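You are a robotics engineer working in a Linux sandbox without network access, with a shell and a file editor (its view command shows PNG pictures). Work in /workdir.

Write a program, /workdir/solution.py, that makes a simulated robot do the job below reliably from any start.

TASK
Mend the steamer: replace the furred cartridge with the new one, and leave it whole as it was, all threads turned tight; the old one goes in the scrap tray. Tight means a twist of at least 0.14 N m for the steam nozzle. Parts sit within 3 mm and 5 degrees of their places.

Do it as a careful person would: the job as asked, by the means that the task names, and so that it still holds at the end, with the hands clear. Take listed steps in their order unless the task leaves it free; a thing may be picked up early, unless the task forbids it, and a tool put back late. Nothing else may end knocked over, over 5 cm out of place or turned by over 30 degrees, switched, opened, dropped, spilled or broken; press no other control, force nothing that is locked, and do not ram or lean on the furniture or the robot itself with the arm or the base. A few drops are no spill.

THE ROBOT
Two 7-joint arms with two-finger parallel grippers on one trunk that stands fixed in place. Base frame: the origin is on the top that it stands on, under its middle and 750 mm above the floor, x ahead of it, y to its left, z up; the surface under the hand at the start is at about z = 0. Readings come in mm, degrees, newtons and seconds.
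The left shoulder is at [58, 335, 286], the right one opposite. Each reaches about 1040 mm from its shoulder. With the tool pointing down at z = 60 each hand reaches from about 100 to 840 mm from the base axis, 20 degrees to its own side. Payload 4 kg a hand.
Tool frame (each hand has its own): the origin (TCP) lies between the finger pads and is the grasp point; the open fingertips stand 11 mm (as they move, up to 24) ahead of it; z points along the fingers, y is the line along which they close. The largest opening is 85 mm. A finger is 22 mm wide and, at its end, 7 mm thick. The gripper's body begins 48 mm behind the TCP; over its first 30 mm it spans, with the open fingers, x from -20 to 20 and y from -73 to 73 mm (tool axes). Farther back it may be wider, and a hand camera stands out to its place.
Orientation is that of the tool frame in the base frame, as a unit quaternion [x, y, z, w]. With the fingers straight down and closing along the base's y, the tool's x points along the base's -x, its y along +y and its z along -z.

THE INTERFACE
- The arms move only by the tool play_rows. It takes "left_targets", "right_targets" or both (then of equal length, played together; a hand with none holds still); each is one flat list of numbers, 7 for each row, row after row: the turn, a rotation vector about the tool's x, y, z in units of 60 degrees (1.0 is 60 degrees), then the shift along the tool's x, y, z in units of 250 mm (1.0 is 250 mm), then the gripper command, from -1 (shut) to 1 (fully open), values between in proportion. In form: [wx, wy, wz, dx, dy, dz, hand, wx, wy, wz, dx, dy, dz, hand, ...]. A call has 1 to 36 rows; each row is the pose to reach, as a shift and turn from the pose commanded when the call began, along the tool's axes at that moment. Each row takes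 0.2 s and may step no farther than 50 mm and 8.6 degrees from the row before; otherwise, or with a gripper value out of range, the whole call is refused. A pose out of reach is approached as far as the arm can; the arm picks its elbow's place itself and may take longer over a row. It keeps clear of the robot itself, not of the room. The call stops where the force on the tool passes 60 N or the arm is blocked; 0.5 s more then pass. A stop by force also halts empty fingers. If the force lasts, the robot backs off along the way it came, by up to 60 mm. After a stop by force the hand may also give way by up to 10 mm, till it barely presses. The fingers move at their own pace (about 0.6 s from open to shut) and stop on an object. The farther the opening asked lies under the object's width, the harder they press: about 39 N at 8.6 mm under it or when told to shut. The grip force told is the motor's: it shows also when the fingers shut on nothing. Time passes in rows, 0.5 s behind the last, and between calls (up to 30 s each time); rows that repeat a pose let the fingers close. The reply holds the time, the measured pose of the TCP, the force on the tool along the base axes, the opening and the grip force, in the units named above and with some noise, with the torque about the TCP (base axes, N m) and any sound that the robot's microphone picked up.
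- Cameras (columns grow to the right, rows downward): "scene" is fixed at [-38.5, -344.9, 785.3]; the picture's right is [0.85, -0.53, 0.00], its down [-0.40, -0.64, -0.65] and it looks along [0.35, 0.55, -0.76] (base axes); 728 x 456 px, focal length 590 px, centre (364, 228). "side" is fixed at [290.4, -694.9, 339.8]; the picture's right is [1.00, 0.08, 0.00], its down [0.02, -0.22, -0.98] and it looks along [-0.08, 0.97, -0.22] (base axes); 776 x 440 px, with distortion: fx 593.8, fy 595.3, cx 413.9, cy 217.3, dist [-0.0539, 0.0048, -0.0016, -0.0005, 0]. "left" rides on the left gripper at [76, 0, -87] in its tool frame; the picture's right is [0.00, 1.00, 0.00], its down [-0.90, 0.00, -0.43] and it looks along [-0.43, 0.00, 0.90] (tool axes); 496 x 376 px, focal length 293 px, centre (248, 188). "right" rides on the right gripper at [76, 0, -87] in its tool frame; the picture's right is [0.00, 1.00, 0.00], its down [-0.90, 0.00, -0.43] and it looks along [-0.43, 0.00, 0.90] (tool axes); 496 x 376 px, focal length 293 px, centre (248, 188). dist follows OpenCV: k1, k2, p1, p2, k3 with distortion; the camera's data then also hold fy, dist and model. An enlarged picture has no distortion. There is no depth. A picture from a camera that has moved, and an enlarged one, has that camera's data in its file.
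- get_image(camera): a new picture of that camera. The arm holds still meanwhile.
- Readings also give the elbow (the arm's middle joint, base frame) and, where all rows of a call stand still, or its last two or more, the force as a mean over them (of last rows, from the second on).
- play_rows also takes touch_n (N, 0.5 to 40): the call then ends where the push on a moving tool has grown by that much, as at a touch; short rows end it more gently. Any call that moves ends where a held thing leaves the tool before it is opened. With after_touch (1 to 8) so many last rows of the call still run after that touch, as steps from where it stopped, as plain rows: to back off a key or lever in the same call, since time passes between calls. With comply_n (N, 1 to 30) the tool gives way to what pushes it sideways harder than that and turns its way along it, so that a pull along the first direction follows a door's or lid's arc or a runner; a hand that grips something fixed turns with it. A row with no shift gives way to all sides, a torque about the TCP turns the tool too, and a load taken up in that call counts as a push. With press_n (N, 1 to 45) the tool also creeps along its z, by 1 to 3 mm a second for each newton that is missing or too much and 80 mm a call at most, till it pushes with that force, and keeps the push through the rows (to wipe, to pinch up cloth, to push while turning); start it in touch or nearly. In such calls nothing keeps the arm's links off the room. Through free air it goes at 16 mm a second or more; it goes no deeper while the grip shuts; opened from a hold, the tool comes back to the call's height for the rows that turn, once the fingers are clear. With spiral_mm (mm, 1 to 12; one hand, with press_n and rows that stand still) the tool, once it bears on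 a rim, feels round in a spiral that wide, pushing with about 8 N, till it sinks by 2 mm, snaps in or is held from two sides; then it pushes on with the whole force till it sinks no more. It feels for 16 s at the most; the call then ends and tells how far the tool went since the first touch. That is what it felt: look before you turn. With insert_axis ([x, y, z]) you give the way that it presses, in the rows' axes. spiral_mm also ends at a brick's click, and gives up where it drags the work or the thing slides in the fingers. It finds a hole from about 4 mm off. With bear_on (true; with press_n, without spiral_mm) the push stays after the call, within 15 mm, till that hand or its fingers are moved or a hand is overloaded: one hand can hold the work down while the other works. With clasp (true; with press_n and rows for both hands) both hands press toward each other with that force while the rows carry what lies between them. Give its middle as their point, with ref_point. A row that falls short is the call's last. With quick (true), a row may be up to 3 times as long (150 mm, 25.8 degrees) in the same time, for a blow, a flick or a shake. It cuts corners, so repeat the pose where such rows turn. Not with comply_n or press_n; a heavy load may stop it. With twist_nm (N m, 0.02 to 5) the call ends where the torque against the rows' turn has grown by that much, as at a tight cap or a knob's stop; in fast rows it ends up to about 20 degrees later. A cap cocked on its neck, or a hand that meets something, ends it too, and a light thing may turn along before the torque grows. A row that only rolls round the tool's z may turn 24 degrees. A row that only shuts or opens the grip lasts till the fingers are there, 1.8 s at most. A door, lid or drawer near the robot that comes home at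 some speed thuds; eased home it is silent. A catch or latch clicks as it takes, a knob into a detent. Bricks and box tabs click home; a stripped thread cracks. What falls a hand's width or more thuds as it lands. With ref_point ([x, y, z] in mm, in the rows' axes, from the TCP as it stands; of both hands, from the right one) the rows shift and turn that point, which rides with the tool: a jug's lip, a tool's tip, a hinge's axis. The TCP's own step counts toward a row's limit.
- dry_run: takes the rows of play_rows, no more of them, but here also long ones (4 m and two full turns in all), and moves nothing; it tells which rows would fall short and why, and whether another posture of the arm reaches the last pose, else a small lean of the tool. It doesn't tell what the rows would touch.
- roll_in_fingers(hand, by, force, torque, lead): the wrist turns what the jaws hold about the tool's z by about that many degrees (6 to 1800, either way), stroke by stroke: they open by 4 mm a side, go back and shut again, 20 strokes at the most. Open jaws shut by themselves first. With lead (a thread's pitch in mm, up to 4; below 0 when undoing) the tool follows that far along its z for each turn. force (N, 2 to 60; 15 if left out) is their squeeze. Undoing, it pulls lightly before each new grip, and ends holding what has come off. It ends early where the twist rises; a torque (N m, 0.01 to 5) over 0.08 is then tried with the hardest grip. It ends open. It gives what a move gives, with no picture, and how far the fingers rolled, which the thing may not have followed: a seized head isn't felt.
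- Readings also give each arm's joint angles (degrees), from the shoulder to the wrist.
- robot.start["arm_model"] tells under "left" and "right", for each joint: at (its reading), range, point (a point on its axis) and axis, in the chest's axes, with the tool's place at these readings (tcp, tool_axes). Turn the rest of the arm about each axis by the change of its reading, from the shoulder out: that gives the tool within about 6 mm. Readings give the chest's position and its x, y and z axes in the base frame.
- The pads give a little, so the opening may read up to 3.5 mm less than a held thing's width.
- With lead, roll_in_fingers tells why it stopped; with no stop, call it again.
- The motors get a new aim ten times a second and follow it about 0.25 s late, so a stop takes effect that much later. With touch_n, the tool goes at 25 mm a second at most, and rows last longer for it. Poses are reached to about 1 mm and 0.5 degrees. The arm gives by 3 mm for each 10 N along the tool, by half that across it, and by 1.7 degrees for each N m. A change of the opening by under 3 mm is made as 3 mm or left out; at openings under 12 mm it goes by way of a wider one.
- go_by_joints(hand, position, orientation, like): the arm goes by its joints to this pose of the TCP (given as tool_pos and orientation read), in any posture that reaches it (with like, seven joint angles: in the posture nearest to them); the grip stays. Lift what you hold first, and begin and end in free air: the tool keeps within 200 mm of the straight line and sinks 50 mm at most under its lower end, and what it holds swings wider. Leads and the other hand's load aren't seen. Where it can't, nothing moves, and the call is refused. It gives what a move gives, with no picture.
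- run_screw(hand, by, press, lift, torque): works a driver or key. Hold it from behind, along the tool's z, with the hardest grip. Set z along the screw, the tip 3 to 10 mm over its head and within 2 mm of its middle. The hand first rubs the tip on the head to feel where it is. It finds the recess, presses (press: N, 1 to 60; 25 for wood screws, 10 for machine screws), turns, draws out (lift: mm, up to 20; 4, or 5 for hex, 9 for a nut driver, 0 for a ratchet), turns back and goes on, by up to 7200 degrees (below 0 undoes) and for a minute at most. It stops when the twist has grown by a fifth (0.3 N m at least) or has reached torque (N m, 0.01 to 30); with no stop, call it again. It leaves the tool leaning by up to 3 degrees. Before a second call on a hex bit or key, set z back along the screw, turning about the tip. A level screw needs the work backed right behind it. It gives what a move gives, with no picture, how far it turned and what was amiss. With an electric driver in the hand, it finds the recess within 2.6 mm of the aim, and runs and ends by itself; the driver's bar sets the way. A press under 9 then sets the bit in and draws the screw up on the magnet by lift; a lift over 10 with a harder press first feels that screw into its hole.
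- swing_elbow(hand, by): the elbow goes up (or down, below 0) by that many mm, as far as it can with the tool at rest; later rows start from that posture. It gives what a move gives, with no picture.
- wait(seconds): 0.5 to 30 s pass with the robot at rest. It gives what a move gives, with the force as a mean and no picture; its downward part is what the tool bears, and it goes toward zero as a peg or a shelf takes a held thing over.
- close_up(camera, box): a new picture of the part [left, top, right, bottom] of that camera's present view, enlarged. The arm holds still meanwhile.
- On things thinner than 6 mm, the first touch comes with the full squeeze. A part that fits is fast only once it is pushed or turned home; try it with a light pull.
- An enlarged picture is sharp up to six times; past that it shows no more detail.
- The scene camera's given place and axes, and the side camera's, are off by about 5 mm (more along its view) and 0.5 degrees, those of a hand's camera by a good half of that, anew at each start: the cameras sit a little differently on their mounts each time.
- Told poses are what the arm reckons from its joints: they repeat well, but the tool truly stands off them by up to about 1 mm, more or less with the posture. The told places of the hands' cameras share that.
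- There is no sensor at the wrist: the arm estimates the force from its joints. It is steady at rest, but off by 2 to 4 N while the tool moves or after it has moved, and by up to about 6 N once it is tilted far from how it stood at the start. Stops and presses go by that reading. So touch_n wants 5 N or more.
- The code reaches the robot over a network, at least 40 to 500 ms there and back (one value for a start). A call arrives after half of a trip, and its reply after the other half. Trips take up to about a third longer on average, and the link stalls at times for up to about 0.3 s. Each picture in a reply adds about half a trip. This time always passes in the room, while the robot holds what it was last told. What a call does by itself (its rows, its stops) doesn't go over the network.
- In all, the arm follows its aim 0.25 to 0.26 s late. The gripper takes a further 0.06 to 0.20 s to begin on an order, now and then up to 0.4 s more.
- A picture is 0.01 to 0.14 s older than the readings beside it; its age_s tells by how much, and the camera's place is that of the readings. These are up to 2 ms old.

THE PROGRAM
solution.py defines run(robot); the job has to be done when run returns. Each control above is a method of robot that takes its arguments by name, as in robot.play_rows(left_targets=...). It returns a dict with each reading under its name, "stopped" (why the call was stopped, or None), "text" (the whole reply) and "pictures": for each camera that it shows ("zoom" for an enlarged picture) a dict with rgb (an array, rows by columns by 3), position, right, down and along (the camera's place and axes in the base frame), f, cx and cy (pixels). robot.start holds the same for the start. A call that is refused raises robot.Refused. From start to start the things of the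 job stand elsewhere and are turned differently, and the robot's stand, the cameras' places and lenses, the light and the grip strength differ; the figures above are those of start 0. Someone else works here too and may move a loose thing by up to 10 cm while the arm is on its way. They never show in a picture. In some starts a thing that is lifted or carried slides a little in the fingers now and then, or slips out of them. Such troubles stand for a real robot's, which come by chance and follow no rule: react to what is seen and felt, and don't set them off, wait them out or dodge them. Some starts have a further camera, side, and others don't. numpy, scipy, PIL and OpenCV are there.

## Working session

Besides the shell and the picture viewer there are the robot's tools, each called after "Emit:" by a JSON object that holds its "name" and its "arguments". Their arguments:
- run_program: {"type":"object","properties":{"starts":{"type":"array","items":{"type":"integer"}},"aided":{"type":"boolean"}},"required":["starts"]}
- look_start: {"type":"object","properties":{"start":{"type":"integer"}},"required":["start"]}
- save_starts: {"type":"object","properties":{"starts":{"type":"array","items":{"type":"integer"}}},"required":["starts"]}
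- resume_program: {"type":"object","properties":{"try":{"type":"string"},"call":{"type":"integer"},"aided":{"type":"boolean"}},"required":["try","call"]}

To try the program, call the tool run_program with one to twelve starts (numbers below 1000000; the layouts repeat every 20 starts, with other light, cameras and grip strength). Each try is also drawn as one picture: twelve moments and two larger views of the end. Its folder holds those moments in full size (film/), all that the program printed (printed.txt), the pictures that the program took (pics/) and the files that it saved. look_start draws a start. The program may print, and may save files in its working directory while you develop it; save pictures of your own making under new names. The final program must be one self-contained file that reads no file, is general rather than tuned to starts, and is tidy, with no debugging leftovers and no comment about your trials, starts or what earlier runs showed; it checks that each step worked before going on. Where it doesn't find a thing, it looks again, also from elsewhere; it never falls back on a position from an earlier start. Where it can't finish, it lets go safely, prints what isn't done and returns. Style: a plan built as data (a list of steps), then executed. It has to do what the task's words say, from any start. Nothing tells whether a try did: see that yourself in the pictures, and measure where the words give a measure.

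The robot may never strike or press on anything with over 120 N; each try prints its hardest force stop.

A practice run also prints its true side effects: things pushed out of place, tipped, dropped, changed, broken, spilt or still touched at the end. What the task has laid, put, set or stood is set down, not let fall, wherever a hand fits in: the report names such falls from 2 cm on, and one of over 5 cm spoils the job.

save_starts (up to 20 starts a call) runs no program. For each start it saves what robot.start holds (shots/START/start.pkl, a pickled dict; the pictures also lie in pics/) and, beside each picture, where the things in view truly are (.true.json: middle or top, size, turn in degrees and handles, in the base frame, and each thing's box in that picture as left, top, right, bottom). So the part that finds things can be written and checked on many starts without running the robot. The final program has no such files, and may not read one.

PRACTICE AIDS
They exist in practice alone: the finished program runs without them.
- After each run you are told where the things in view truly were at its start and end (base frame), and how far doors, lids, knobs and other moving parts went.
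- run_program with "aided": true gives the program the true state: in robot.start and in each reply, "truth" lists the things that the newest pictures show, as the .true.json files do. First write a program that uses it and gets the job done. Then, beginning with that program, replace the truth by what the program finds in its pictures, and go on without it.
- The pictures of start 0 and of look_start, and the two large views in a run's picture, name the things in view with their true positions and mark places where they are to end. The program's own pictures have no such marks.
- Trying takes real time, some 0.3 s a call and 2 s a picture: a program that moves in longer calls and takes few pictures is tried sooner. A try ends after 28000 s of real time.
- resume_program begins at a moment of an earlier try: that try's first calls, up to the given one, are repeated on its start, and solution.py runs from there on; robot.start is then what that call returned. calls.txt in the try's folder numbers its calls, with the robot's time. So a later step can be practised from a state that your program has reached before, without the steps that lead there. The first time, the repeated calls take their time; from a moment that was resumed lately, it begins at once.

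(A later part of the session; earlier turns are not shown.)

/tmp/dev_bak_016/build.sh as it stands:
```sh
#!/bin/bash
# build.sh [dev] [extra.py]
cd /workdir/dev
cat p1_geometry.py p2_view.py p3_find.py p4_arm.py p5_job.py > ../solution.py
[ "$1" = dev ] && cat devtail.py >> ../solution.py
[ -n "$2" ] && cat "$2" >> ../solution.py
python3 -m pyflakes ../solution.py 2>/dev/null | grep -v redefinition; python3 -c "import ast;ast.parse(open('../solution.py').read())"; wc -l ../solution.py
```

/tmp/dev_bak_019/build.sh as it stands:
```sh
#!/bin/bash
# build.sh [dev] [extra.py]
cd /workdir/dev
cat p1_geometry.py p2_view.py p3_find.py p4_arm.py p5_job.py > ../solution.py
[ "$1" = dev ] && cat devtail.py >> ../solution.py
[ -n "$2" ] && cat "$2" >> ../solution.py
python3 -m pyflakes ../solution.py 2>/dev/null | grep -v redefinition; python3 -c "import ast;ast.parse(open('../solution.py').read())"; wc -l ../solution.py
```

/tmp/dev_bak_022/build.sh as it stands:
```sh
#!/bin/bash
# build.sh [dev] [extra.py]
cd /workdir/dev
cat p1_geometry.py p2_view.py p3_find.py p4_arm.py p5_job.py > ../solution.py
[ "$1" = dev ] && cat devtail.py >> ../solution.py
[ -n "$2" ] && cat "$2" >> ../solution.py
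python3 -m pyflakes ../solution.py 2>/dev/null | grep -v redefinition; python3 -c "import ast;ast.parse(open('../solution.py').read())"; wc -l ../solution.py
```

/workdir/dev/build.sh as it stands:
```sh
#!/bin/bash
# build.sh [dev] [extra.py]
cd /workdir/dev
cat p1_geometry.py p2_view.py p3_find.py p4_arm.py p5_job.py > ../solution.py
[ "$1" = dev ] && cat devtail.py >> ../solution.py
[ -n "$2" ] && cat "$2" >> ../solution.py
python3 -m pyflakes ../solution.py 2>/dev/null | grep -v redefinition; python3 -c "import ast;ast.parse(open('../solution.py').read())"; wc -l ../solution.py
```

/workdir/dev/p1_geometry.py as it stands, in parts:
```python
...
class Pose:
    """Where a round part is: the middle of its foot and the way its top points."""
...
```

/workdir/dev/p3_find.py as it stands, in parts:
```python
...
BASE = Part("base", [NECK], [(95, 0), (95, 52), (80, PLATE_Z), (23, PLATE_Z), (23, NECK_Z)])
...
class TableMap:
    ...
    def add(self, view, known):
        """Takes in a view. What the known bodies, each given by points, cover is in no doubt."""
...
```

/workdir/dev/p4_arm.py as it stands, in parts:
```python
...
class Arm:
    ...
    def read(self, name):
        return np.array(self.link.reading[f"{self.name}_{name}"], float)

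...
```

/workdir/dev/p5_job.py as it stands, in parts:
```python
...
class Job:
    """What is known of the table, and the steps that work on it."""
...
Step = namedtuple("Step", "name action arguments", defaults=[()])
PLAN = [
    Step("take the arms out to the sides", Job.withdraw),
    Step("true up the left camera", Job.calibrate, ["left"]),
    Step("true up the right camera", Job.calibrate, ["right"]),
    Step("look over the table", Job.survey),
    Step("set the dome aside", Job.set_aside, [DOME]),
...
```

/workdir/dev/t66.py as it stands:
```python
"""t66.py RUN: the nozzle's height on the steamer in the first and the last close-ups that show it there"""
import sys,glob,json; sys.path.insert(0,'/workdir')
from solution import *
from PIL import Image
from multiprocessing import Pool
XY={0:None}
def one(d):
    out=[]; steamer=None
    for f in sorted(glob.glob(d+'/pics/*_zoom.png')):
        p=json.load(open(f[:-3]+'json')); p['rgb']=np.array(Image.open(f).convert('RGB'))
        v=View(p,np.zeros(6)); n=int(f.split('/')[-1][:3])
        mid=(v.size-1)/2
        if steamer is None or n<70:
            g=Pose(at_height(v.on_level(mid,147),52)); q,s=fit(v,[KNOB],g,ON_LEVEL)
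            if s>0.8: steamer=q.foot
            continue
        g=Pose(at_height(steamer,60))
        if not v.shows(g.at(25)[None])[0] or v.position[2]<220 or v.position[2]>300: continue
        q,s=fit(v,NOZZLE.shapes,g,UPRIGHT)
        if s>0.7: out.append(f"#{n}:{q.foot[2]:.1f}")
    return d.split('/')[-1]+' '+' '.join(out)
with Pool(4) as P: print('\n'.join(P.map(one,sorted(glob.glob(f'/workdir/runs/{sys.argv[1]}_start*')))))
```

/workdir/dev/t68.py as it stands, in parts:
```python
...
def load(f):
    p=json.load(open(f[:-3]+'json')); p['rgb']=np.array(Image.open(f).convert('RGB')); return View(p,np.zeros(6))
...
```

```bash
cd /workdir/dev; mkdir -p bak043; cp p1_geometry.py p2_view.py p3_find.py p4_arm.py p5_job.py bak043/; ./build.sh; cd ..; awk 'length>100{print FILENAME": "FNR}' solution.py; python3 - <<'EOF'
import re,ast
s=open('/workdir/solution.py').read(); t=ast.parse(s)
names=set()
for n in ast.walk(t):
    if isinstance(n,(ast.FunctionDef,ast.ClassDef)): names.add(n.name)
    if isinstance(n,ast.Name) and isinstance(n.ctx,ast.Store): names.add(n.id)
    if isinstance(n,ast.Attribute) and isinstance(n.ctx,ast.Store): names.add(n.attr)
print([n for n in names if len(re.findall(r'\b'+n+r'\b',s))<2])
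EOF
grep -n -i "trial\|start [0-9]\|earlier\|debug\|truth\|open(\|import " solution.py; sed -n '/^class TableMap/,/^# -----.*the arms/p' solution.py | tail -75
```

```text
1683 ../solution.py
['run']
6:import contextlib
7:import itertools
8:import re
9:from collections import namedtuple
11:import cv2
12:import numpy as np
13:from scipy import ndimage
14:from scipy.optimize import least_squares
15:from scipy.spatial import cKDTree
16:from scipy.spatial.transform import Rotation
class TableMap:
    """Where views have shown the table bare, and so the air before it empty.

    A sharp shadow looks like a thing, so it is mapped with several tolerances for edges.
    """

    TOLERANCES = (0.03, 0.05, 0.1, 0.15)
    CELL, ORIGIN, CELLS = 4.0, np.array([-100.0, -700.0]), (225, 350)
    PATCH, PASSAGE = 45.0, 18.0     # least radii of plain patches, and of what leads on from them

    def __init__(self):
        self.bare = {tolerance: np.zeros(self.CELLS, bool) for tolerance in self.TOLERANCES}
        self.hidden = []    # for each view: its eye, and how far each cell is from a bare one

    def depth(self, cells):
        return self.CELL * ndimage.distance_transform_edt(cells)

    def sample(self, values, places):
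        return View.sample(values, ((places[:, :2] - self.ORIGIN) / self.CELL)[:, ::-1])

    def add(self, view, known):
        """Takes in a view. What the known bodies, each given by points, cover is in no doubt."""
        grid = np.zeros((*self.CELLS, 3))
        grid[..., :2] = self.ORIGIN + self.CELL * np.moveaxis(np.indices(self.CELLS), 0, -1)
        colour = np.log(cv2.GaussianBlur(view.rgb, (0, 0), 1.0) + 8)
        slope, hue_slope = (np.linalg.norm(np.gradient(image, axis=(0, 1)), axis=0).max(-1)
                            for image in (colour, colour - colour.mean(-1, keepdims=True)))
        shown = view.shows(grid)
        for tolerance in self.TOLERANCES:
            edges = (slope > tolerance) | (hue_slope > 0.012 + tolerance / 15)
            edges = cv2.dilate(edges.astype(np.uint8), np.ones((3, 3), np.uint8))
            plain = shown & (view.sample(edges, view.project(grid), order=0) == 0)
            radii = self.depth(plain)
            middles = ndimage.binary_propagation(radii > self.PATCH, mask=radii > self.PASSAGE)
            bare = plain & (self.depth(~middles) <= self.PASSAGE)
            self.bare[tolerance] |= bare
            if tolerance == self.TOLERANCES[1]:
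                for points in known:
                    view.block(points)
                covered = view.shows(grid) != shown
                self.hidden.append((view.position, self.depth(~(bare | covered))))

    def room(self, places, tolerance):
        """How far each place on the table lies from all that is not bare."""
        return self.sample(self.depth(self.bare[tolerance]), places)

    def doubt(self, points):
        """How deep each point lies in space that no view has seen through."""
        return np.min([self.sample(depth, eye + (points - eye) * eye[2] / (eye[2] - points[:, 2:]))
                       for eye, depth in self.hidden], axis=0)


def camera_mount(sightings, height):
    """How the camera sits off its told place, from views of one point from several sides.

    Returns that mount, the point, and the most by which a view disagrees with them.
    """
    pixels = [view.project(point) for view, point in sightings]
    middle = at_height(np.mean([point for _, point in sightings], axis=0), height)
    spread = np.array([2, 2, 3, 0.3, 0.3, 0.3, 30, 30])

    def misses(values):
        point, parts = middle + at_height(values[6:], 0), []
        for (view, _), pixel in zip(sightings, pixels):
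            view.correct(values[:6])
            parts.append((view.project(point) - pixel) / view.scale(point))
        return np.concatenate(parts)

    values = least_squares(lambda v: np.append(misses(v) / 0.15, v / spread), np.zeros(8)).x
    return values[:6], middle + at_height(values[6:], 0), np.abs(misses(values)).max()


# ---------------------------------------------------------------- the arms
```

Emit:
{"name": "run_program", "arguments": {"starts": [7000,7101,7202,7303,7404,7505,7606,7707,7808,7909]}}

```text
start 7000: the program ran to its end; ended at 507 s after 319 calls; force stops 0; side effects: none; picture: runs/044_start7000/film.png
truly, at the start (base frame, mm): cap steamer middle [276.0, -85.0, 36.0], turned -104.0 degrees; new cartridge middle [242.0, 186.0, 43.0], turned -163.0 degrees; steam dome middle [276.0, -85.0, 105.0], turned -104.0 degrees; scrap tray top [364.0, 285.0, 4.0], turned -85.0 degrees; cap steamer leaflet middle [553.0, 41.0, 133.0], turned -94.0 degrees; scrap tray middle [364.0, 285.0, 15.0], turned -85.0 degrees; spray bottle trigger middle [587.0, -451.0, 225.0], turned to -0.0 degrees (shut 0.0, open 20.0); box lid middle [263.0, 508.0, 100.0], turned -88.0 degrees; baseball cap middle [294.0, 505.0, 74.0], its own corners [[165.0, 584.0, 38.0], [165.0, 441.0, 27.0], [373.0, 430.0, 60.0], [370.0, 566.0, 82.0]], 71% lying open; spray bottle middle [600.0, -485.0, 135.0], turned -70.0 degrees; storage box middle [263.0, 508.0, 50.0], turned -88.0 degrees; cartridge board middle [204.0, 167.0, 12.0], turned -118.0 degrees; sponge middle [390.0, -485.0, 16.0]
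truly, at the end (base frame, mm): cap steamer middle [276.0, -85.0, 36.0], turned -104.0 degrees; new cartridge middle [277.0, -84.0, 62.0], turned -179.0 degrees; steam dome middle [276.0, -85.0, 105.0], turned -104.0 degrees; furred cartridge middle [365.0, 286.0, 39.0], turned -59.0 degrees; scrap tray top [364.0, 285.0, 4.0], turned -85.0 degrees; box lid middle [263.0, 508.0, 100.0], turned -88.0 degrees; lid of the empty box middle [495.0, -665.0, 100.0], turned -92.0 degrees; baseball cap middle [294.0, 505.0, 74.0], its own corners [[165.0, 584.0, 38.0], [165.0, 441.0, 27.0], [373.0, 430.0, 60.0], [370.0, 566.0, 82.0]], 71% lying open; spray bottle trigger middle [587.0, -451.0, 225.0], turned to -0.0 degrees (shut 0.0, open 20.0); storage box middle [263.0, 508.0, 50.0], turned -88.0 degrees; lint roller roll middle [222.0, -607.0, 26.0], turned to 0.0 degrees (shut 0.0, open 360.0); baseball cap middle [272.0, 514.0, 49.0], its own corners [[123.0, 580.0, 15.0], [133.0, 430.0, 13.0], [343.0, 438.0, 15.0], [400.0, 607.0, 62.0]], 68% lying open; lint roller middle [215.0, -658.0, 26.0], turned 82.0 degrees; baseball cap middle [269.0, 514.0, 46.0], its own corners [[133.0, 586.0, 6.0], [139.0, 432.0, 6.0], [347.0, 453.0, 14.0], [348.0, 589.0, 16.0]], 70% lying open; empty storage box middle [495.0, -665.0, 50.0], turned -92.0 degrees; sponge middle [390.0, -485.0, 16.0]
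truly, parts that move: spray bottle trigger turns from 0 (shut) to 20 (open) degrees: -0 at the start, -0 to -0 on the way, -0 at the end; lint roller roll turns from 0 (shut) to 360 (open) degrees: 0 at the start, 0 to 0 on the way, 0 at the end
The steamer is mended.

start 7101: the program ran to its end; ended at 537 s after 334 calls; force stops 0; side effects: none; picture: runs/044_start7101/film.png
truly, at the start (base frame, mm): cap steamer middle [196.0, -19.0, 36.0], turned -120.0 degrees; new cartridge middle [116.0, 237.0, 17.0], turned -85.0 degrees; steam dome middle [196.0, -19.0, 105.0], turned -120.0 degrees; scrap tray top [315.0, 299.0, 4.0], turned -94.0 degrees; cap steamer leaflet middle [558.0, 91.0, 133.0], turned -90.0 degrees; scrap tray middle [315.0, 299.0, 15.0], turned -94.0 degrees; box lid middle [263.0, 508.0, 100.0], turned -88.0 degrees; baseball cap middle [294.0, 505.0, 74.0], its own corners [[165.0, 584.0, 38.0], [165.0, 441.0, 27.0], [373.0, 430.0, 60.0], [370.0, 566.0, 82.0]], 71% lying open; spray bottle trigger middle [587.0, -451.0, 225.0], turned to -0.0 degrees (shut 0.0, open 20.0); storage box middle [263.0, 508.0, 50.0], turned -88.0 degrees; cartridge board middle [225.0, 176.0, 12.0], turned -83.0 degrees; baseball cap middle [272.0, 514.0, 49.0], its own corners [[123.0, 580.0, 15.0], [133.0, 430.0, 13.0], [343.0, 438.0, 15.0], [400.0, 607.0, 62.0]], 68% lying open
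truly, at the end (base frame, mm): cap steamer middle [196.0, -18.0, 36.0], turned -120.0 degrees; new cartridge middle [197.0, -19.0, 62.0], turned -4.0 degrees; steam dome middle [196.0, -18.0, 105.0], turned -120.0 degrees; furred cartridge middle [315.0, 300.0, 39.0], turned -119.0 degrees; scrap tray top [315.0, 299.0, 4.0], turned -94.0 degrees; box lid middle [263.0, 508.0, 100.0], turned -88.0 degrees; lid of the empty box middle [495.0, -665.0, 100.0], turned -92.0 degrees; baseball cap middle [294.0, 505.0, 74.0], its own corners [[165.0, 584.0, 38.0], [165.0, 441.0, 27.0], [373.0, 430.0, 60.0], [370.0, 566.0, 82.0]], 71% lying open; spray bottle trigger middle [587.0, -451.0, 225.0], turned to -0.0 degrees (shut 0.0, open 20.0); storage box middle [263.0, 508.0, 50.0], turned -88.0 degrees; lint roller roll middle [222.0, -607.0, 26.0], turned to 0.0 degrees (shut 0.0, open 360.0); baseball cap middle [272.0, 514.0, 49.0], its own corners [[123.0, 580.0, 15.0], [133.0, 430.0, 13.0], [343.0, 438.0, 15.0], [400.0, 607.0, 62.0]], 68% lying open; lint roller middle [215.0, -658.0, 26.0], turned 82.0 degrees; empty storage box middle [495.0, -665.0, 50.0], turned -92.0 degrees; sponge middle [390.0, -485.0, 16.0]; cap brush middle [209.0, -428.0, 16.0], turned -62.0 degrees
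truly, parts that move: spray bottle trigger turns from 0 (shut) to 20 (open) degrees: -0 at the start, -0 to -0 on the way, -0 at the end; lint roller roll turns from 0 (shut) to 360 (open) degrees: 0 at the start, 0 to 0 on the way, 0 at the end
The steamer is mended.

start 7202: the program ran to its end; ended at 538 s after 305 calls; force stops 0; side effects: none; picture: runs/044_start7202/film.png
truly, at the start (base frame, mm): cap steamer middle [261.0, -8.0, 36.0], turned -38.0 degrees; new cartridge middle [243.0, 222.0, 43.0], turned -104.0 degrees; steam dome middle [261.0, -8.0, 105.0], turned -38.0 degrees; scrap tray top [360.0, 241.0, 4.0], turned -88.0 degrees; scrap tray middle [360.0, 241.0, 15.0], turned -88.0 degrees; box lid middle [263.0, 508.0, 100.0], turned -88.0 degrees; cartridge board middle [243.0, 222.0, 12.0], turned -104.0 degrees; cap steamer leaflet middle [562.0, 100.0, 133.0], turned -87.0 degrees; baseball cap middle [294.0, 505.0, 74.0], its own corners [[165.0, 584.0, 38.0], [165.0, 441.0, 27.0], [373.0, 430.0, 60.0], [370.0, 566.0, 82.0]], 71% lying open; storage box middle [263.0, 508.0, 50.0], turned -88.0 degrees; baseball cap middle [272.0, 514.0, 49.0], its own corners [[123.0, 580.0, 15.0], [133.0, 430.0, 13.0], [343.0, 438.0, 15.0], [400.0, 607.0, 62.0]], 68% lying open; baseball cap middle [269.0, 514.0, 46.0], its own corners [[133.0, 586.0, 6.0], [139.0, 432.0, 6.0], [347.0, 453.0, 14.0], [348.0, 589.0, 16.0]], 70% lying open
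truly, at the end (base frame, mm): cap steamer middle [261.0, -8.0, 36.0], turned -38.0 degrees; new cartridge middle [261.0, -7.0, 62.0], turned -117.0 degrees; steam dome middle [261.0, -8.0, 105.0], turned -38.0 degrees; furred cartridge middle [361.0, 240.0, 39.0], turned 41.0 degrees; scrap tray top [360.0, 241.0, 4.0], turned -88.0 degrees; box lid middle [263.0, 508.0, 100.0], turned -88.0 degrees; lid of the empty box middle [495.0, -665.0, 100.0], turned -92.0 degrees; baseball cap middle [294.0, 505.0, 74.0], its own corners [[165.0, 584.0, 38.0], [165.0, 441.0, 27.0], [373.0, 430.0, 60.0], [370.0, 566.0, 82.0]], 71% lying open; storage box middle [263.0, 508.0, 50.0], turned -88.0 degrees; lint roller roll middle [222.0, -607.0, 26.0], turned to 0.0 degrees (shut 0.0, open 360.0); baseball cap middle [272.0, 514.0, 49.0], its own corners [[123.0, 580.0, 15.0], [133.0, 430.0, 13.0], [343.0, 438.0, 15.0], [400.0, 607.0, 62.0]], 68% lying open; lint roller middle [215.0, -658.0, 26.0], turned 82.0 degrees; baseball cap middle [269.0, 514.0, 46.0], its own corners [[133.0, 586.0, 6.0], [139.0, 432.0, 6.0], [347.0, 453.0, 14.0], [348.0, 589.0, 16.0]], 70% lying open; empty storage box middle [495.0, -665.0, 50.0], turned -92.0 degrees; sponge middle [390.0, -485.0, 16.0]; cap brush middle [209.0, -428.0, 16.0], turned -62.0 degrees
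truly, parts that move: lint roller roll turns from 0 (shut) to 360 (open) degrees: 0 at the start, 0 to 0 on the way, 0 at the end
The steamer is mended.

start 7303: the program ran to its end; ended at 551 s after 330 calls; force stops 0; side effects: none; picture: runs/044_start7303/film.png
truly, at the start (base frame, mm): cap steamer middle [257.0, -60.0, 36.0], turned -94.0 degrees; new cartridge middle [294.0, 151.0, 17.0], turned 85.0 degrees; steam dome middle [257.0, -60.0, 105.0], turned -94.0 degrees; scrap tray top [367.0, 302.0, 4.0], turned -78.0 degrees; scrap tray middle [367.0, 302.0, 15.0], turned -78.0 degrees; cap steamer leaflet middle [567.0, 41.0, 133.0], turned -93.0 degrees; cartridge board middle [197.0, 182.0, 12.0], turned -97.0 degrees; box lid middle [263.0, 508.0, 100.0], turned -88.0 degrees; baseball cap middle [294.0, 505.0, 74.0], its own corners [[165.0, 584.0, 38.0], [165.0, 441.0, 27.0], [373.0, 430.0, 60.0], [370.0, 566.0, 82.0]], 71% lying open; storage box middle [263.0, 508.0, 50.0], turned -88.0 degrees; baseball cap middle [272.0, 514.0, 49.0], its own corners [[123.0, 580.0, 15.0], [133.0, 430.0, 13.0], [343.0, 438.0, 15.0], [400.0, 607.0, 62.0]], 68% lying open; baseball cap middle [269.0, 514.0, 46.0], its own corners [[133.0, 586.0, 6.0], [139.0, 432.0, 6.0], [347.0, 453.0, 14.0], [348.0, 589.0, 16.0]], 70% lying open; spray bottle trigger middle [587.0, -451.0, 225.0], turned to -0.0 degrees (shut 0.0, open 20.0)
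truly, at the end (base frame, mm): cap steamer middle [257.0, -60.0, 36.0], turned -94.0 degrees; new cartridge middle [258.0, -60.0, 62.0], turned 172.0 degrees; steam dome middle [257.0, -60.0, 105.0], turned -95.0 degrees; furred cartridge middle [366.0, 301.0, 39.0], turned -98.0 degrees; scrap tray top [367.0, 302.0, 4.0], turned -78.0 degrees; box lid middle [263.0, 508.0, 100.0], turned -88.0 degrees; lid of the empty box middle [495.0, -665.0, 100.0], turned -92.0 degrees; spray bottle trigger middle [587.0, -451.0, 225.0], turned to -0.0 degrees (shut 0.0, open 20.0); baseball cap middle [294.0, 505.0, 74.0], its own corners [[165.0, 584.0, 38.0], [165.0, 441.0, 27.0], [373.0, 430.0, 60.0], [370.0, 566.0, 82.0]], 71% lying open; storage box middle [263.0, 508.0, 50.0], turned -88.0 degrees; lint roller roll middle [222.0, -607.0, 26.0], turned to 0.0 degrees (shut 0.0, open 360.0); baseball cap middle [272.0, 514.0, 49.0], its own corners [[123.0, 580.0, 15.0], [133.0, 430.0, 13.0], [343.0, 438.0, 15.0], [400.0, 607.0, 62.0]], 68% lying open; lint roller middle [215.0, -658.0, 26.0], turned 82.0 degrees; baseball cap middle [269.0, 514.0, 46.0], its own corners [[133.0, 586.0, 6.0], [139.0, 432.0, 6.0], [347.0, 453.0, 14.0], [348.0, 589.0, 16.0]], 70% lying open; empty storage box middle [495.0, -665.0, 50.0], turned -92.0 degrees; sponge middle [390.0, -485.0, 16.0]
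truly, parts that move: spray bottle trigger turns from 0 (shut) to 20 (open) degrees: -0 at the start, -0 to -0 on the way, -0 at the end; lint roller roll turns from 0 (shut) to 360 (open) degrees: 0 at the start, 0 to 0 on the way, 0 at the end
The steamer is mended.

start 7404: the program ran to its end; ended at 534 s after 308 calls; force stops 0; side effects: none; picture: runs/044_start7404/film.png
truly, at the start (base frame, mm): cap steamer middle [313.0, -14.0, 36.0], turned -54.0 degrees; new cartridge middle [256.0, 244.0, 43.0], turned 20.0 degrees; steam dome middle [313.0, -14.0, 105.0], turned -54.0 degrees; scrap tray top [368.0, 268.0, 4.0], turned -85.0 degrees; cap steamer leaflet middle [569.0, 14.0, 133.0], turned -88.0 degrees; scrap tray middle [368.0, 268.0, 15.0], turned -85.0 degrees; box lid middle [263.0, 508.0, 100.0], turned -88.0 degrees; baseball cap middle [294.0, 505.0, 74.0], its own corners [[165.0, 584.0, 38.0], [165.0, 441.0, 27.0], [373.0, 430.0, 60.0], [370.0, 566.0, 82.0]], 71% lying open; storage box middle [263.0, 508.0, 50.0], turned -88.0 degrees; cartridge board middle [224.0, 216.0, 12.0], turned -93.0 degrees; baseball cap middle [272.0, 514.0, 49.0], its own corners [[123.0, 580.0, 15.0], [133.0, 430.0, 13.0], [343.0, 438.0, 15.0], [400.0, 607.0, 62.0]], 68% lying open; spray bottle trigger middle [587.0, -451.0, 225.0], turned to -0.0 degrees (shut 0.0, open 20.0)
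truly, at the end (base frame, mm): cap steamer middle [313.0, -14.0, 36.0], turned -54.0 degrees; new cartridge middle [314.0, -13.0, 62.0], turned 0.0 degrees; steam dome middle [313.0, -14.0, 105.0], turned -54.0 degrees; furred cartridge middle [369.0, 268.0, 39.0], turned -28.0 degrees; scrap tray top [368.0, 268.0, 4.0], turned -85.0 degrees; box lid middle [263.0, 508.0, 100.0], turned -88.0 degrees; lid of the empty box middle [495.0, -665.0, 100.0], turned -92.0 degrees; baseball cap middle [294.0, 505.0, 74.0], its own corners [[165.0, 584.0, 38.0], [165.0, 441.0, 27.0], [373.0, 430.0, 60.0], [370.0, 566.0, 82.0]], 71% lying open; spray bottle trigger middle [587.0, -451.0, 225.0], turned to -0.0 degrees (shut 0.0, open 20.0); storage box middle [263.0, 508.0, 50.0], turned -88.0 degrees; lint roller roll middle [222.0, -607.0, 26.0], turned to 0.0 degrees (shut 0.0, open 360.0); baseball cap middle [272.0, 514.0, 49.0], its own corners [[123.0, 580.0, 15.0], [133.0, 430.0, 13.0], [343.0, 438.0, 15.0], [400.0, 607.0, 62.0]], 68% lying open; lint roller middle [215.0, -658.0, 26.0], turned 82.0 degrees; empty storage box middle [495.0, -665.0, 50.0], turned -92.0 degrees; sponge middle [390.0, -485.0, 16.0]; cap brush middle [209.0, -428.0, 16.0], turned -62.0 degrees
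truly, parts that move: spray bottle trigger turns from 0 (shut) to 20 (open) degrees: -0 at the start, -0 to -0 on the way, -0 at the end; lint roller roll turns from 0 (shut) to 360 (open) degrees: 0 at the start, 0 to 0 on the way, 0 at the end
The steamer is mended.

start 7505: the program ran to its end; ended at 590 s after 315 calls; force stops 0; side effects: none; picture: runs/044_start7505/film.png
truly, at the start (base frame, mm): cap steamer middle [275.0, -15.0, 36.0], turned -49.0 degrees; new cartridge middle [226.0, 261.0, 43.0], turned -95.0 degrees; steam dome middle [275.0, -15.0, 105.0], turned -49.0 degrees; scrap tray top [356.0, 299.0, 4.0], turned -73.0 degrees; scrap tray middle [356.0, 299.0, 15.0], turned -73.0 degrees; cap steamer leaflet middle [542.0, 64.0, 133.0], turned -90.0 degrees; box lid middle [263.0, 558.0, 100.0], turned -88.0 degrees; cartridge board middle [189.0, 237.0, 12.0], turned -100.0 degrees; spray bottle trigger middle [587.0, -401.0, 225.0], turned to -0.0 degrees (shut 0.0, open 20.0); baseball cap middle [294.0, 555.0, 74.0], its own corners [[165.0, 634.0, 38.0], [165.0, 491.0, 27.0], [373.0, 480.0, 60.0], [370.0, 616.0, 82.0]], 71% lying open; storage box middle [263.0, 558.0, 50.0], turned -88.0 degrees; baseball cap middle [272.0, 564.0, 49.0], its own corners [[123.0, 630.0, 15.0], [133.0, 480.0, 13.0], [343.0, 488.0, 15.0], [400.0, 657.0, 62.0]], 68% lying open
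truly, at the end (base frame, mm): cap steamer middle [276.0, -15.0, 36.0], turned -49.0 degrees; new cartridge middle [276.0, -15.0, 62.0], turned -114.0 degrees; steam dome middle [276.0, -15.0, 105.0], turned -49.0 degrees; furred cartridge middle [356.0, 298.0, 39.0], turned -25.0 degrees; scrap tray top [356.0, 299.0, 4.0], turned -73.0 degrees; box lid middle [263.0, 558.0, 100.0], turned -88.0 degrees; lid of the empty box middle [495.0, -615.0, 100.0], turned -92.0 degrees; baseball cap middle [294.0, 555.0, 74.0], its own corners [[165.0, 634.0, 38.0], [165.0, 491.0, 27.0], [373.0, 480.0, 60.0], [370.0, 616.0, 82.0]], 71% lying open; storage box middle [263.0, 558.0, 50.0], turned -88.0 degrees; baseball cap middle [272.0, 564.0, 49.0], its own corners [[123.0, 630.0, 15.0], [133.0, 480.0, 13.0], [343.0, 488.0, 15.0], [400.0, 657.0, 62.0]], 68% lying open; spray bottle trigger middle [587.0, -401.0, 225.0], turned to -0.0 degrees (shut 0.0, open 20.0); lint roller middle [215.0, -608.0, 26.0], turned 82.0 degrees; lint roller roll middle [222.0, -557.0, 26.0], turned to 0.0 degrees (shut 0.0, open 360.0); empty storage box middle [495.0, -615.0, 50.0], turned -92.0 degrees; sponge middle [390.0, -435.0, 16.0]; spray bottle middle [600.0, -435.0, 135.0], turned -70.0 degrees
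truly, parts that move: spray bottle trigger turns from 0 (shut) to 20 (open) degrees: -0 at the start, -0 to -0 on the way, -0 at the end; lint roller roll turns from 0 (shut) to 360 (open) degrees: 0 at the start, 0 to 0 on the way, 0 at the end
The steamer is mended.

start 7606: the program ran to its end; ended at 586 s after 347 calls; force stops 0; side effects: none; picture: runs/044_start7606/film.png
truly, at the start (base frame, mm): cap steamer middle [226.0, 10.0, 36.0], turned -102.0 degrees; new cartridge middle [252.0, 169.0, 17.0], turned -124.0 degrees; steam dome middle [226.0, 10.0, 105.0], turned -102.0 degrees; scrap tray top [358.0, 285.0, 4.0], turned -73.0 degrees; cap steamer leaflet middle [570.0, -23.0, 133.0], turned -94.0 degrees; box lid middle [263.0, 508.0, 100.0], turned -88.0 degrees; baseball cap middle [294.0, 505.0, 74.0], its own corners [[165.0, 584.0, 38.0], [165.0, 441.0, 27.0], [373.0, 430.0, 60.0], [370.0, 566.0, 82.0]], 71% lying open; scrap tray middle [358.0, 285.0, 15.0], turned -73.0 degrees; storage box middle [263.0, 508.0, 50.0], turned -88.0 degrees; baseball cap middle [272.0, 514.0, 49.0], its own corners [[123.0, 580.0, 15.0], [133.0, 430.0, 13.0], [343.0, 438.0, 15.0], [400.0, 607.0, 62.0]], 68% lying open; spray bottle trigger middle [587.0, -451.0, 225.0], turned to -0.0 degrees (shut 0.0, open 20.0); cartridge board middle [180.0, 228.0, 12.0], turned -124.0 degrees
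truly, at the end (base frame, mm): cap steamer middle [226.0, 10.0, 36.0], turned -102.0 degrees; new cartridge middle [227.0, 9.0, 62.0], turned 180.0 degrees; steam dome middle [226.0, 10.0, 105.0], turned -107.0 degrees; furred cartridge middle [358.0, 284.0, 39.0], turned -88.0 degrees; scrap tray top [358.0, 285.0, 4.0], turned -73.0 degrees; box lid middle [263.0, 508.0, 100.0], turned -88.0 degrees; lid of the empty box middle [495.0, -665.0, 100.0], turned -92.0 degrees; baseball cap middle [294.0, 505.0, 74.0], its own corners [[165.0, 584.0, 38.0], [165.0, 441.0, 27.0], [373.0, 430.0, 60.0], [370.0, 566.0, 82.0]], 71% lying open; spray bottle trigger middle [587.0, -451.0, 225.0], turned to -0.0 degrees (shut 0.0, open 20.0); storage box middle [263.0, 508.0, 50.0], turned -88.0 degrees; lint roller roll middle [222.0, -607.0, 26.0], turned to 0.0 degrees (shut 0.0, open 360.0); baseball cap middle [272.0, 514.0, 49.0], its own corners [[123.0, 580.0, 15.0], [133.0, 430.0, 13.0], [343.0, 438.0, 15.0], [400.0, 607.0, 62.0]], 68% lying open; lint roller middle [215.0, -658.0, 26.0], turned 82.0 degrees; empty storage box middle [495.0, -665.0, 50.0], turned -92.0 degrees; sponge middle [390.0, -485.0, 16.0]; cap brush middle [209.0, -428.0, 16.0], turned -62.0 degrees
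truly, parts that move: spray bottle trigger turns from 0 (shut) to 20 (open) degrees: -0 at the start, -0 to -0 on the way, -0 at the end; lint roller roll turns from 0 (shut) to 360 (open) degrees: 0 at the start, 0 to 0 on the way, 0 at the end
set the dome aside: the dome has slipped out of the fingers
The steamer is mended.

start 7707: the program ran to its end; ended at 510 s after 312 calls; force stops 0; side effects: none; picture: runs/044_start7707/film.png
truly, at the start (base frame, mm): cap steamer middle [295.0, -56.0, 36.0], turned -73.0 degrees; new cartridge middle [192.0, 238.0, 43.0], turned 153.0 degrees; steam dome middle [295.0, -56.0, 105.0], turned -73.0 degrees; scrap tray top [377.0, 274.0, 4.0], turned -96.0 degrees; cap steamer leaflet middle [558.0, -30.0, 133.0], turned -96.0 degrees; scrap tray middle [377.0, 274.0, 15.0], turned -96.0 degrees; cartridge board middle [231.0, 222.0, 12.0], turned -64.0 degrees; box lid middle [263.0, 508.0, 100.0], turned -88.0 degrees; baseball cap middle [294.0, 505.0, 74.0], its own corners [[165.0, 584.0, 38.0], [165.0, 441.0, 27.0], [373.0, 430.0, 60.0], [370.0, 566.0, 82.0]], 71% lying open; spray bottle trigger middle [587.0, -451.0, 225.0], turned to -0.0 degrees (shut 0.0, open 20.0); storage box middle [263.0, 508.0, 50.0], turned -88.0 degrees; baseball cap middle [272.0, 514.0, 49.0], its own corners [[123.0, 580.0, 15.0], [133.0, 430.0, 13.0], [343.0, 438.0, 15.0], [400.0, 607.0, 62.0]], 68% lying open
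truly, at the end (base frame, mm): cap steamer middle [295.0, -56.0, 36.0], turned -73.0 degrees; new cartridge middle [296.0, -56.0, 62.0], turned 127.0 degrees; steam dome middle [295.0, -56.0, 105.0], turned -68.0 degrees; furred cartridge middle [377.0, 272.0, 39.0], turned -46.0 degrees; scrap tray top [377.0, 274.0, 4.0], turned -96.0 degrees; box lid middle [263.0, 508.0, 100.0], turned -88.0 degrees; lid of the empty box middle [495.0, -665.0, 100.0], turned -92.0 degrees; baseball cap middle [294.0, 505.0, 74.0], its own corners [[165.0, 584.0, 38.0], [165.0, 441.0, 27.0], [373.0, 430.0, 60.0], [370.0, 566.0, 82.0]], 71% lying open; spray bottle trigger middle [587.0, -451.0, 225.0], turned to -0.0 degrees (shut 0.0, open 20.0); storage box middle [263.0, 508.0, 50.0], turned -88.0 degrees; lint roller roll middle [222.0, -607.0, 26.0], turned to 0.0 degrees (shut 0.0, open 360.0); baseball cap middle [272.0, 514.0, 49.0], its own corners [[123.0, 580.0, 15.0], [133.0, 430.0, 13.0], [343.0, 438.0, 15.0], [400.0, 607.0, 62.0]], 68% lying open; lint roller middle [215.0, -658.0, 26.0], turned 82.0 degrees; empty storage box middle [495.0, -665.0, 50.0], turned -92.0 degrees; sponge middle [390.0, -485.0, 16.0]; cap brush middle [209.0, -428.0, 16.0], turned -62.0 degrees
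truly, parts that move: spray bottle trigger turns from 0 (shut) to 20 (open) degrees: -0 at the start, -0 to -0 on the way, -0 at the end; lint roller roll turns from 0 (shut) to 360 (open) degrees: 0 at the start, 0 to 0 on the way, 0 at the end
The steamer is mended.

start 7808: the program ran to its end; ended at 606 s after 355 calls; force stops 0; side effects: none; picture: runs/044_start7808/film.png
truly, at the start (base frame, mm): cap steamer middle [248.0, -69.0, 36.0], turned -127.0 degrees; new cartridge middle [299.0, 211.0, 33.0], turned -58.0 degrees; steam dome middle [248.0, -69.0, 105.0], turned -127.0 degrees; scrap tray top [370.0, 256.0, 4.0], turned -85.0 degrees; cap steamer leaflet middle [542.0, 85.0, 133.0], turned -91.0 degrees; scrap tray middle [370.0, 256.0, 15.0], turned -85.0 degrees; box lid middle [263.0, 508.0, 100.0], turned -88.0 degrees; cartridge board middle [225.0, 198.0, 12.0], turned -92.0 degrees; baseball cap middle [294.0, 505.0, 74.0], its own corners [[165.0, 584.0, 38.0], [165.0, 441.0, 27.0], [373.0, 430.0, 60.0], [370.0, 566.0, 82.0]], 71% lying open; storage box middle [263.0, 508.0, 50.0], turned -88.0 degrees; baseball cap middle [272.0, 514.0, 49.0], its own corners [[123.0, 580.0, 15.0], [133.0, 430.0, 13.0], [343.0, 438.0, 15.0], [400.0, 607.0, 62.0]], 68% lying open; spray bottle trigger middle [587.0, -451.0, 225.0], turned to -0.0 degrees (shut 0.0, open 20.0)
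truly, at the end (base frame, mm): cap steamer middle [248.0, -69.0, 36.0], turned -127.0 degrees; new cartridge middle [248.0, -70.0, 63.0], turned -113.0 degrees; steam dome middle [248.0, -69.0, 105.0], turned -125.0 degrees; furred cartridge middle [370.0, 257.0, 39.0], turned 150.0 degrees; scrap tray top [370.0, 256.0, 4.0], turned -85.0 degrees; box lid middle [263.0, 508.0, 100.0], turned -88.0 degrees; lid of the empty box middle [495.0, -665.0, 100.0], turned -92.0 degrees; baseball cap middle [294.0, 505.0, 74.0], its own corners [[165.0, 584.0, 38.0], [165.0, 441.0, 27.0], [373.0, 430.0, 60.0], [370.0, 566.0, 82.0]], 71% lying open; spray bottle trigger middle [587.0, -451.0, 225.0], turned to -0.0 degrees (shut 0.0, open 20.0); storage box middle [263.0, 508.0, 50.0], turned -88.0 degrees; lint roller roll middle [222.0, -607.0, 26.0], turned to 0.0 degrees (shut 0.0, open 360.0); baseball cap middle [272.0, 514.0, 49.0], its own corners [[123.0, 580.0, 15.0], [133.0, 430.0, 13.0], [343.0, 438.0, 15.0], [400.0, 607.0, 62.0]], 68% lying open; lint roller middle [215.0, -658.0, 26.0], turned 82.0 degrees; empty storage box middle [495.0, -665.0, 50.0], turned -92.0 degrees; sponge middle [390.0, -485.0, 16.0]; cap brush middle [209.0, -428.0, 16.0], turned -62.0 degrees
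truly, parts that move: spray bottle trigger turns from 0 (shut) to 20 (open) degrees: -0 at the start, -0 to -0 on the way, -0 at the end; lint roller roll turns from 0 (shut) to 360 (open) degrees: 0 at the start, 0 to 0 on the way, 0 at the end
push the new cartridge home: there is no way to take the new cartridge
The steamer is mended.

start 7909: the program ran to its end; ended at 654 s after 416 calls; force stops 0; side effects: none; picture: runs/044_start7909/film.png
truly, at the start (base frame, mm): cap steamer middle [230.0, 21.0, 36.0], turned -131.0 degrees; new cartridge middle [184.0, 339.0, 43.0], turned 114.0 degrees; steam dome middle [230.0, 21.0, 105.0], turned -131.0 degrees; scrap tray top [356.0, 359.0, 4.0], turned -84.0 degrees; scrap tray middle [356.0, 359.0, 15.0], turned -84.0 degrees; box lid middle [263.0, 608.0, 100.0], turned -88.0 degrees; cartridge board middle [225.0, 320.0, 12.0], turned -76.0 degrees; baseball cap middle [294.0, 605.0, 74.0], its own corners [[165.0, 684.0, 38.0], [165.0, 541.0, 27.0], [373.0, 530.0, 60.0], [370.0, 666.0, 82.0]], 71% lying open; cap steamer leaflet middle [571.0, 150.0, 133.0], turned -86.0 degrees; storage box middle [263.0, 608.0, 50.0], turned -88.0 degrees; baseball cap middle [272.0, 614.0, 49.0], its own corners [[123.0, 680.0, 15.0], [133.0, 530.0, 13.0], [343.0, 538.0, 15.0], [400.0, 707.0, 62.0]], 68% lying open; baseball cap middle [269.0, 614.0, 46.0], its own corners [[133.0, 686.0, 6.0], [139.0, 532.0, 6.0], [347.0, 553.0, 14.0], [348.0, 689.0, 16.0]], 70% lying open; spray bottle trigger middle [587.0, -351.0, 225.0], turned to -0.0 degrees (shut 0.0, open 20.0)
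truly, at the end (base frame, mm): cap steamer middle [230.0, 21.0, 36.0], turned -131.0 degrees; new cartridge middle [76.0, -5.0, 17.0], turned -38.0 degrees; steam nozzle middle [339.0, 170.0, 26.0], turned -154.0 degrees; steam dome middle [340.0, -189.0, 53.0], turned -131.0 degrees; furred cartridge middle [350.0, 345.0, 39.0], turned -36.0 degrees; scrap tray top [356.0, 359.0, 4.0], turned -84.0 degrees; box lid middle [263.0, 608.0, 100.0], turned -88.0 degrees; baseball cap middle [294.0, 605.0, 74.0], its own corners [[165.0, 684.0, 38.0], [165.0, 541.0, 27.0], [373.0, 530.0, 60.0], [370.0, 666.0, 82.0]], 71% lying open; lid of the empty box middle [495.0, -565.0, 100.0], turned -92.0 degrees; storage box middle [263.0, 608.0, 50.0], turned -88.0 degrees; baseball cap middle [272.0, 614.0, 49.0], its own corners [[123.0, 680.0, 15.0], [133.0, 530.0, 13.0], [343.0, 538.0, 15.0], [400.0, 707.0, 62.0]], 68% lying open; baseball cap middle [269.0, 614.0, 46.0], its own corners [[133.0, 686.0, 6.0], [139.0, 532.0, 6.0], [347.0, 553.0, 14.0], [348.0, 689.0, 16.0]], 70% lying open; lint roller middle [215.0, -558.0, 26.0], turned 82.0 degrees; empty storage box middle [495.0, -565.0, 50.0], turned -92.0 degrees; lint roller roll middle [222.0, -507.0, 26.0], turned to 0.0 degrees (shut 0.0, open 360.0); spray bottle trigger middle [587.0, -351.0, 225.0], turned to -0.0 degrees (shut 0.0, open 20.0)
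truly, parts that move: spray bottle trigger turns from 0 (shut) to 20 (open) degrees: -0 at the start, -0 to -0 on the way, -0 at the end; lint roller roll turns from 0 (shut) to 360 (open) degrees: 0 at the start, 0 to 0 on the way, 0 at the end
push the new cartridge home: the new cartridge has slipped out of the fingers
push the new cartridge home: there is no way to take the new cartridge
push the new cartridge home: there is no way to take the new cartridge
push the new cartridge home: the new cartridge does not stay where it was seen
push the new cartridge home: the new cartridge does not stay where it was seen
push the new cartridge home: the new cartridge does not stay where it was seen
push the new cartridge home: there is no way to take the new cartridge
push the new cartridge home: there is no way to take the new cartridge
push the new cartridge home: there is no way to take the new cartridge
push the new cartridge home: the new cartridge does not stay where it was seen
Not done: push the new cartridge home; screw the nozzle on tight; press the dome on; see that the old cartridge is still in the tray; take the hands away
```

View /workdir/runs/044_start7909/film.png

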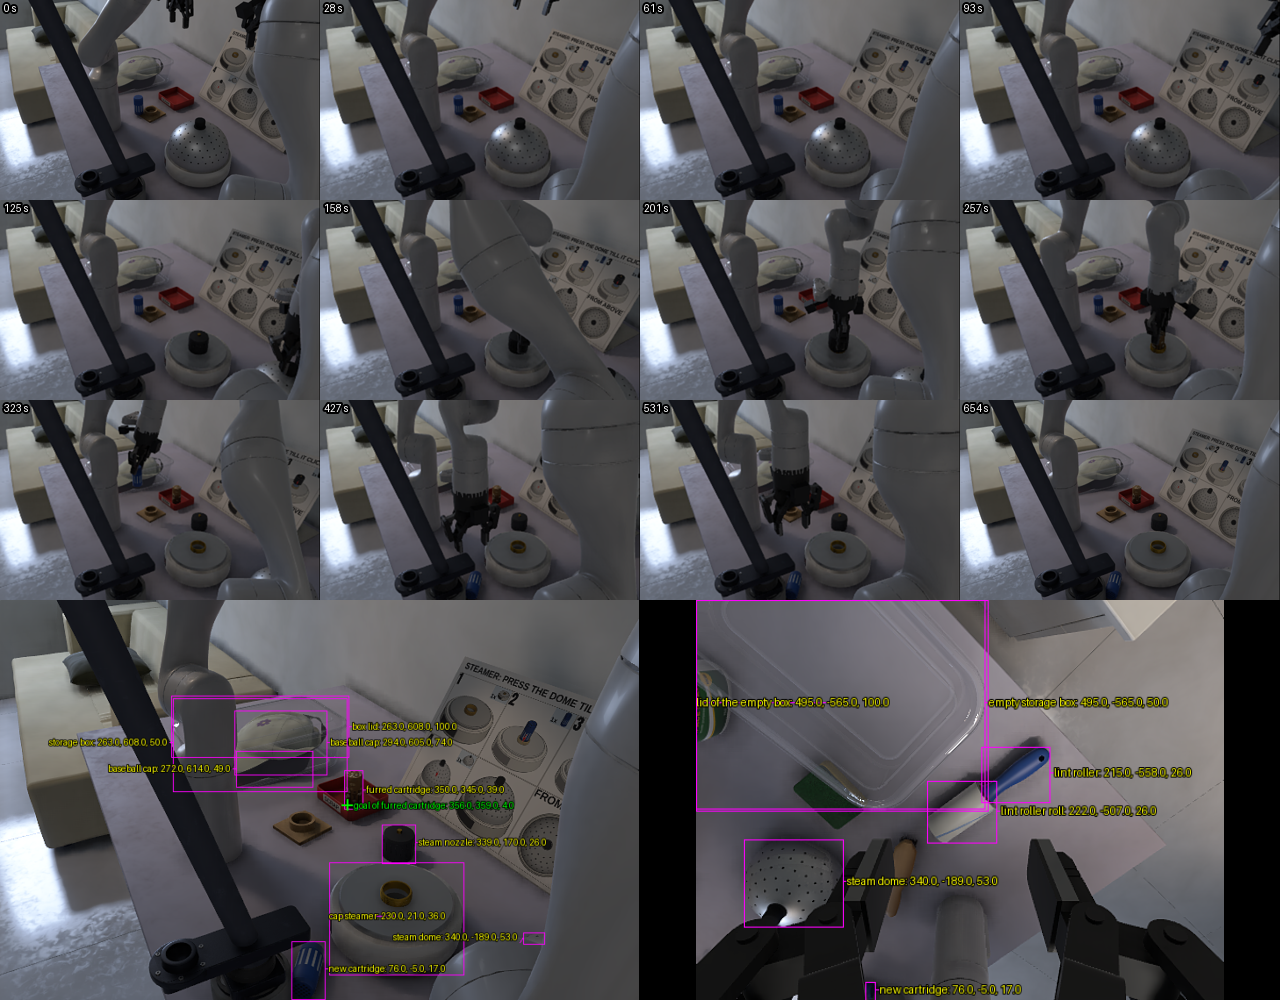

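```bash
cd /workdir/runs/044_start7909; ls; grep -n "left the tool\|thud" calls.txt | cut -c1-200; sed -n 1,3p calls.txt | cut -c1-200; wc -l calls.txt; cd /workdir/dev; python3 t66.py 044; cp ../solution.py /tmp/solution_clean_044.py
```

```text
calls.txt
film
film.png
pics
printed.txt
solution.py
1 4.9 s play_rows
2 7.3 s play_rows
3 10.7 s go_by_joints
416 calls.txt
044_start7000 #90:59.0 #93:58.8 #247:65.9 #250:66.6 #321:58.8
044_start7101 #94:58.9 #98:58.3 #265:72.4 #268:72.8 #333:64.8
044_start7202 #93:61.6 #96:61.5 #243:69.0 #246:69.2 #313:61.8
044_start7303 #93:59.5 #96:58.5 #268:66.7 #272:67.0 #336:59.8
044_start7404 #92:61.2 #95:61.2 #242:68.7 #245:69.3 #315:61.2
044_start7505 #95:61.5 #98:61.0 #252:69.0 #255:69.2 #321:61.8
044_start7606 #115:55.4 #118:54.4 #290:68.6 #294:69.4 #359:61.4
044_start7707 #89:64.3 #93:64.2 #245:72.1 #248:71.7 #314:63.9
044_start7808 #93:59.1 #97:59.2 #295:67.0 #299:67.6 #363:59.6
044_start7909 #94:59.3 #98:58.9
```

```bash
cd /workdir/dev; cat toss.py; echo ------; cat inj.py | head -40; echo -----; grep -l resume *.py; awk 'NR>=195 && NR<=240' ../runs/044_start7909/calls.txt | tr '\n' ';' | cut -c1-1300
```

```text
# ======== development: let parts fall again and again
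_rng = np.random.default_rng()
_home = {}
def _toss(job, part):
    _home.setdefault(NEW, job.poses[NEW].foot if NEW in job.poses else None)
    _home.setdefault(NOZZLE, job.poses[NOZZLE].foot if NOZZLE in job.poses else None)
    job.pick_up(part)
    arm = job.arm
    a, b = job.poses[BASE].foot, job.tray.mean(0) if part is OLD else _home[part]
    if part is NEW or (part is NOZZLE and _rng.random() < 0.5): a, b = b, a
    p = a + _rng.uniform(0.0, 0.9) * (b - a); way = unit(at_height(b - a, 0))
    axes = tool_axes(arm.easy_yaw(p))
    job.travel(at_height(p - 20 * way, job.safe_height(axes)), axes)
    LOG("!!!!! TROUBLE INJECT", part.name, p.round())
    arm.held = None; arm.opening = min(part.width + 3, 85)
    arm.move(arm.position + 70 * way, step=float(_rng.uniform(4, 20)))
    arm.grip(0.0)
    job.recover()
PLAN[7:7] = [Step("toss", _toss, [p]) for p in _TOSSES]
------

# ======== development: let a part fall on its way
_rng = np.random.default_rng()
_DROPS = []
_init0 = Job.__init__
def _init(self, robot):
    global _job
    _init0(self, robot); _job = self
    _DROPS[:] = [list(d) for d in _choose_drops(_rng)]
    LOG("DROPS", [(d[0].name, *d[1:]) for d in _DROPS])
Job.__init__ = _init
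_play1 = Arm.play
def _play_drop(self, poses, **o):
    for d in _DROPS:
        part, step, dist = d
        if self.held is part and (not o or dist < 0 and "press_n" not in o) and len(poses) > 1 and step in _where():
            base = _job.poses[BASE].foot
            pts = [self.position] + [p for p, _ in poses]
            r = [apart(p, base) - dist for p in pts]
            if dist < 0:
                if max(apart(p, base) for p in pts) > 8: continue
                r = [p[2] - self.hold.foot[2] + dist for p in pts]
            for i in range(len(poses)):
                if r[i] * r[i + 1] <= 0 and r[i] != r[i + 1]:
                    _DROPS.remove(d)
                    s = r[i] / (r[i] - r[i + 1])
                    _play1(self, poses[:i] + [(pts[i] + s * (pts[i + 1] - pts[i]), poses[i][1])])
                    LOG("!!!!! TROUBLE INJECT", part.name, dist)
                    self.grip(min(part.width + 15, 85)); self.grip(0.0)
                    LOG("!!!!! TROUBLE INJECT did not fall")
                    return True
    return _play1(self, poses, **o)
Arm.play = _play_drop
-----
195 347.1 s play_rows;196 347.3 s close_up;197 348.4 s play_rows;198 351.9 s play_rows;199 352.1 s close_up;200 353.6 s play_rows;201 355.9 s play_rows;202 358.9 s play_rows;203 360.6 s play_rows;204 360.9 s dry_run;205 363.3 s play_rows;206 364.9 s play_rows;207 366.6 s play_rows;208 366.9 s get_image;209 367.3 s close_up;210 368.2 s dry_run;211 368.4 s dry_run;212 368.7 s dry_run;213 370.0 s play_rows;214 377.8 s play_rows;215 378.0 s dry_run;216 378.2 s dry_run;217 378.4 s dry_run;218 378.7 s dry_run;219 378.9 s dry_run;220 379.1 s dry_run;221 379.4 s dry_run;222 379.6 s get_image;223 385.4 s play_rows;224 388.3 s play_rows;225 388.5 s get_image;226 388.9 s close_up;227 389.4 s dry_run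;228 393.2 s play_rows;229 393.4 s close_up;230 394.3 s dry_run;231 394.5 s dry_run;232 396.6 s play_rows;233 404.5 s play_rows;234 409.2 s play_rows;235 412.7 s go_by_joints;236 412.9 s dry_run;237 413.2 s dry_run;238 413.4 s get_image;239 413.8 s close_up;240 419.3 s play_rows;
```

```bash
cd /workdir/dev; cat > res.py <<'EOF'

# ======== development: go on from a moment of an earlier try
_init0 = Job.__init__
def _init(self, robot):
    start = robot.start
    if "arm_model" not in start: start["arm_model"] = _pk.load(open("/workdir/dev/arm_model.pkl", "rb"))
    start["pictures"] = {h: robot.get_image(camera=h)["pictures"][h] for h in ("left", "right")}
    _init0(self, robot)
    self.mounted = [BASE]
    self.poses = {part: Pose(foot) for part, foot in _POSES.items()}
    for arm in (self.arm, self.idle): arm.calibrated = True; arm.opening = float(arm.read("grip_width"))
    if self.idle.position[2] < self.arm.position[2]: self.arm, self.idle = self.idle, self.arm
Job.__init__ = _init
PLAN[:8] = [Step("back", Job.recover), Step("survey", Job.survey)]
if _CUT: del PLAN[3:]
EOF
python3 - <<'EOF'
import pickle,glob
st,rec=pickle.load(open('/workdir/runs/042_start49/rec.pkl','rb')); pickle.dump(st['arm_model'],open('/workdir/dev/arm_model.pkl','wb'))
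EOF
(echo '_CUT = True; _POSES = {BASE: (230, 21, 0), DOME: (340, -189, 0), NOZZLE: (339, 170, 0), OLD: (350, 345, 4)}'; cat res.py) > x3.py; ./build.sh dev x3.py
```

```text
1779 ../solution.py
```

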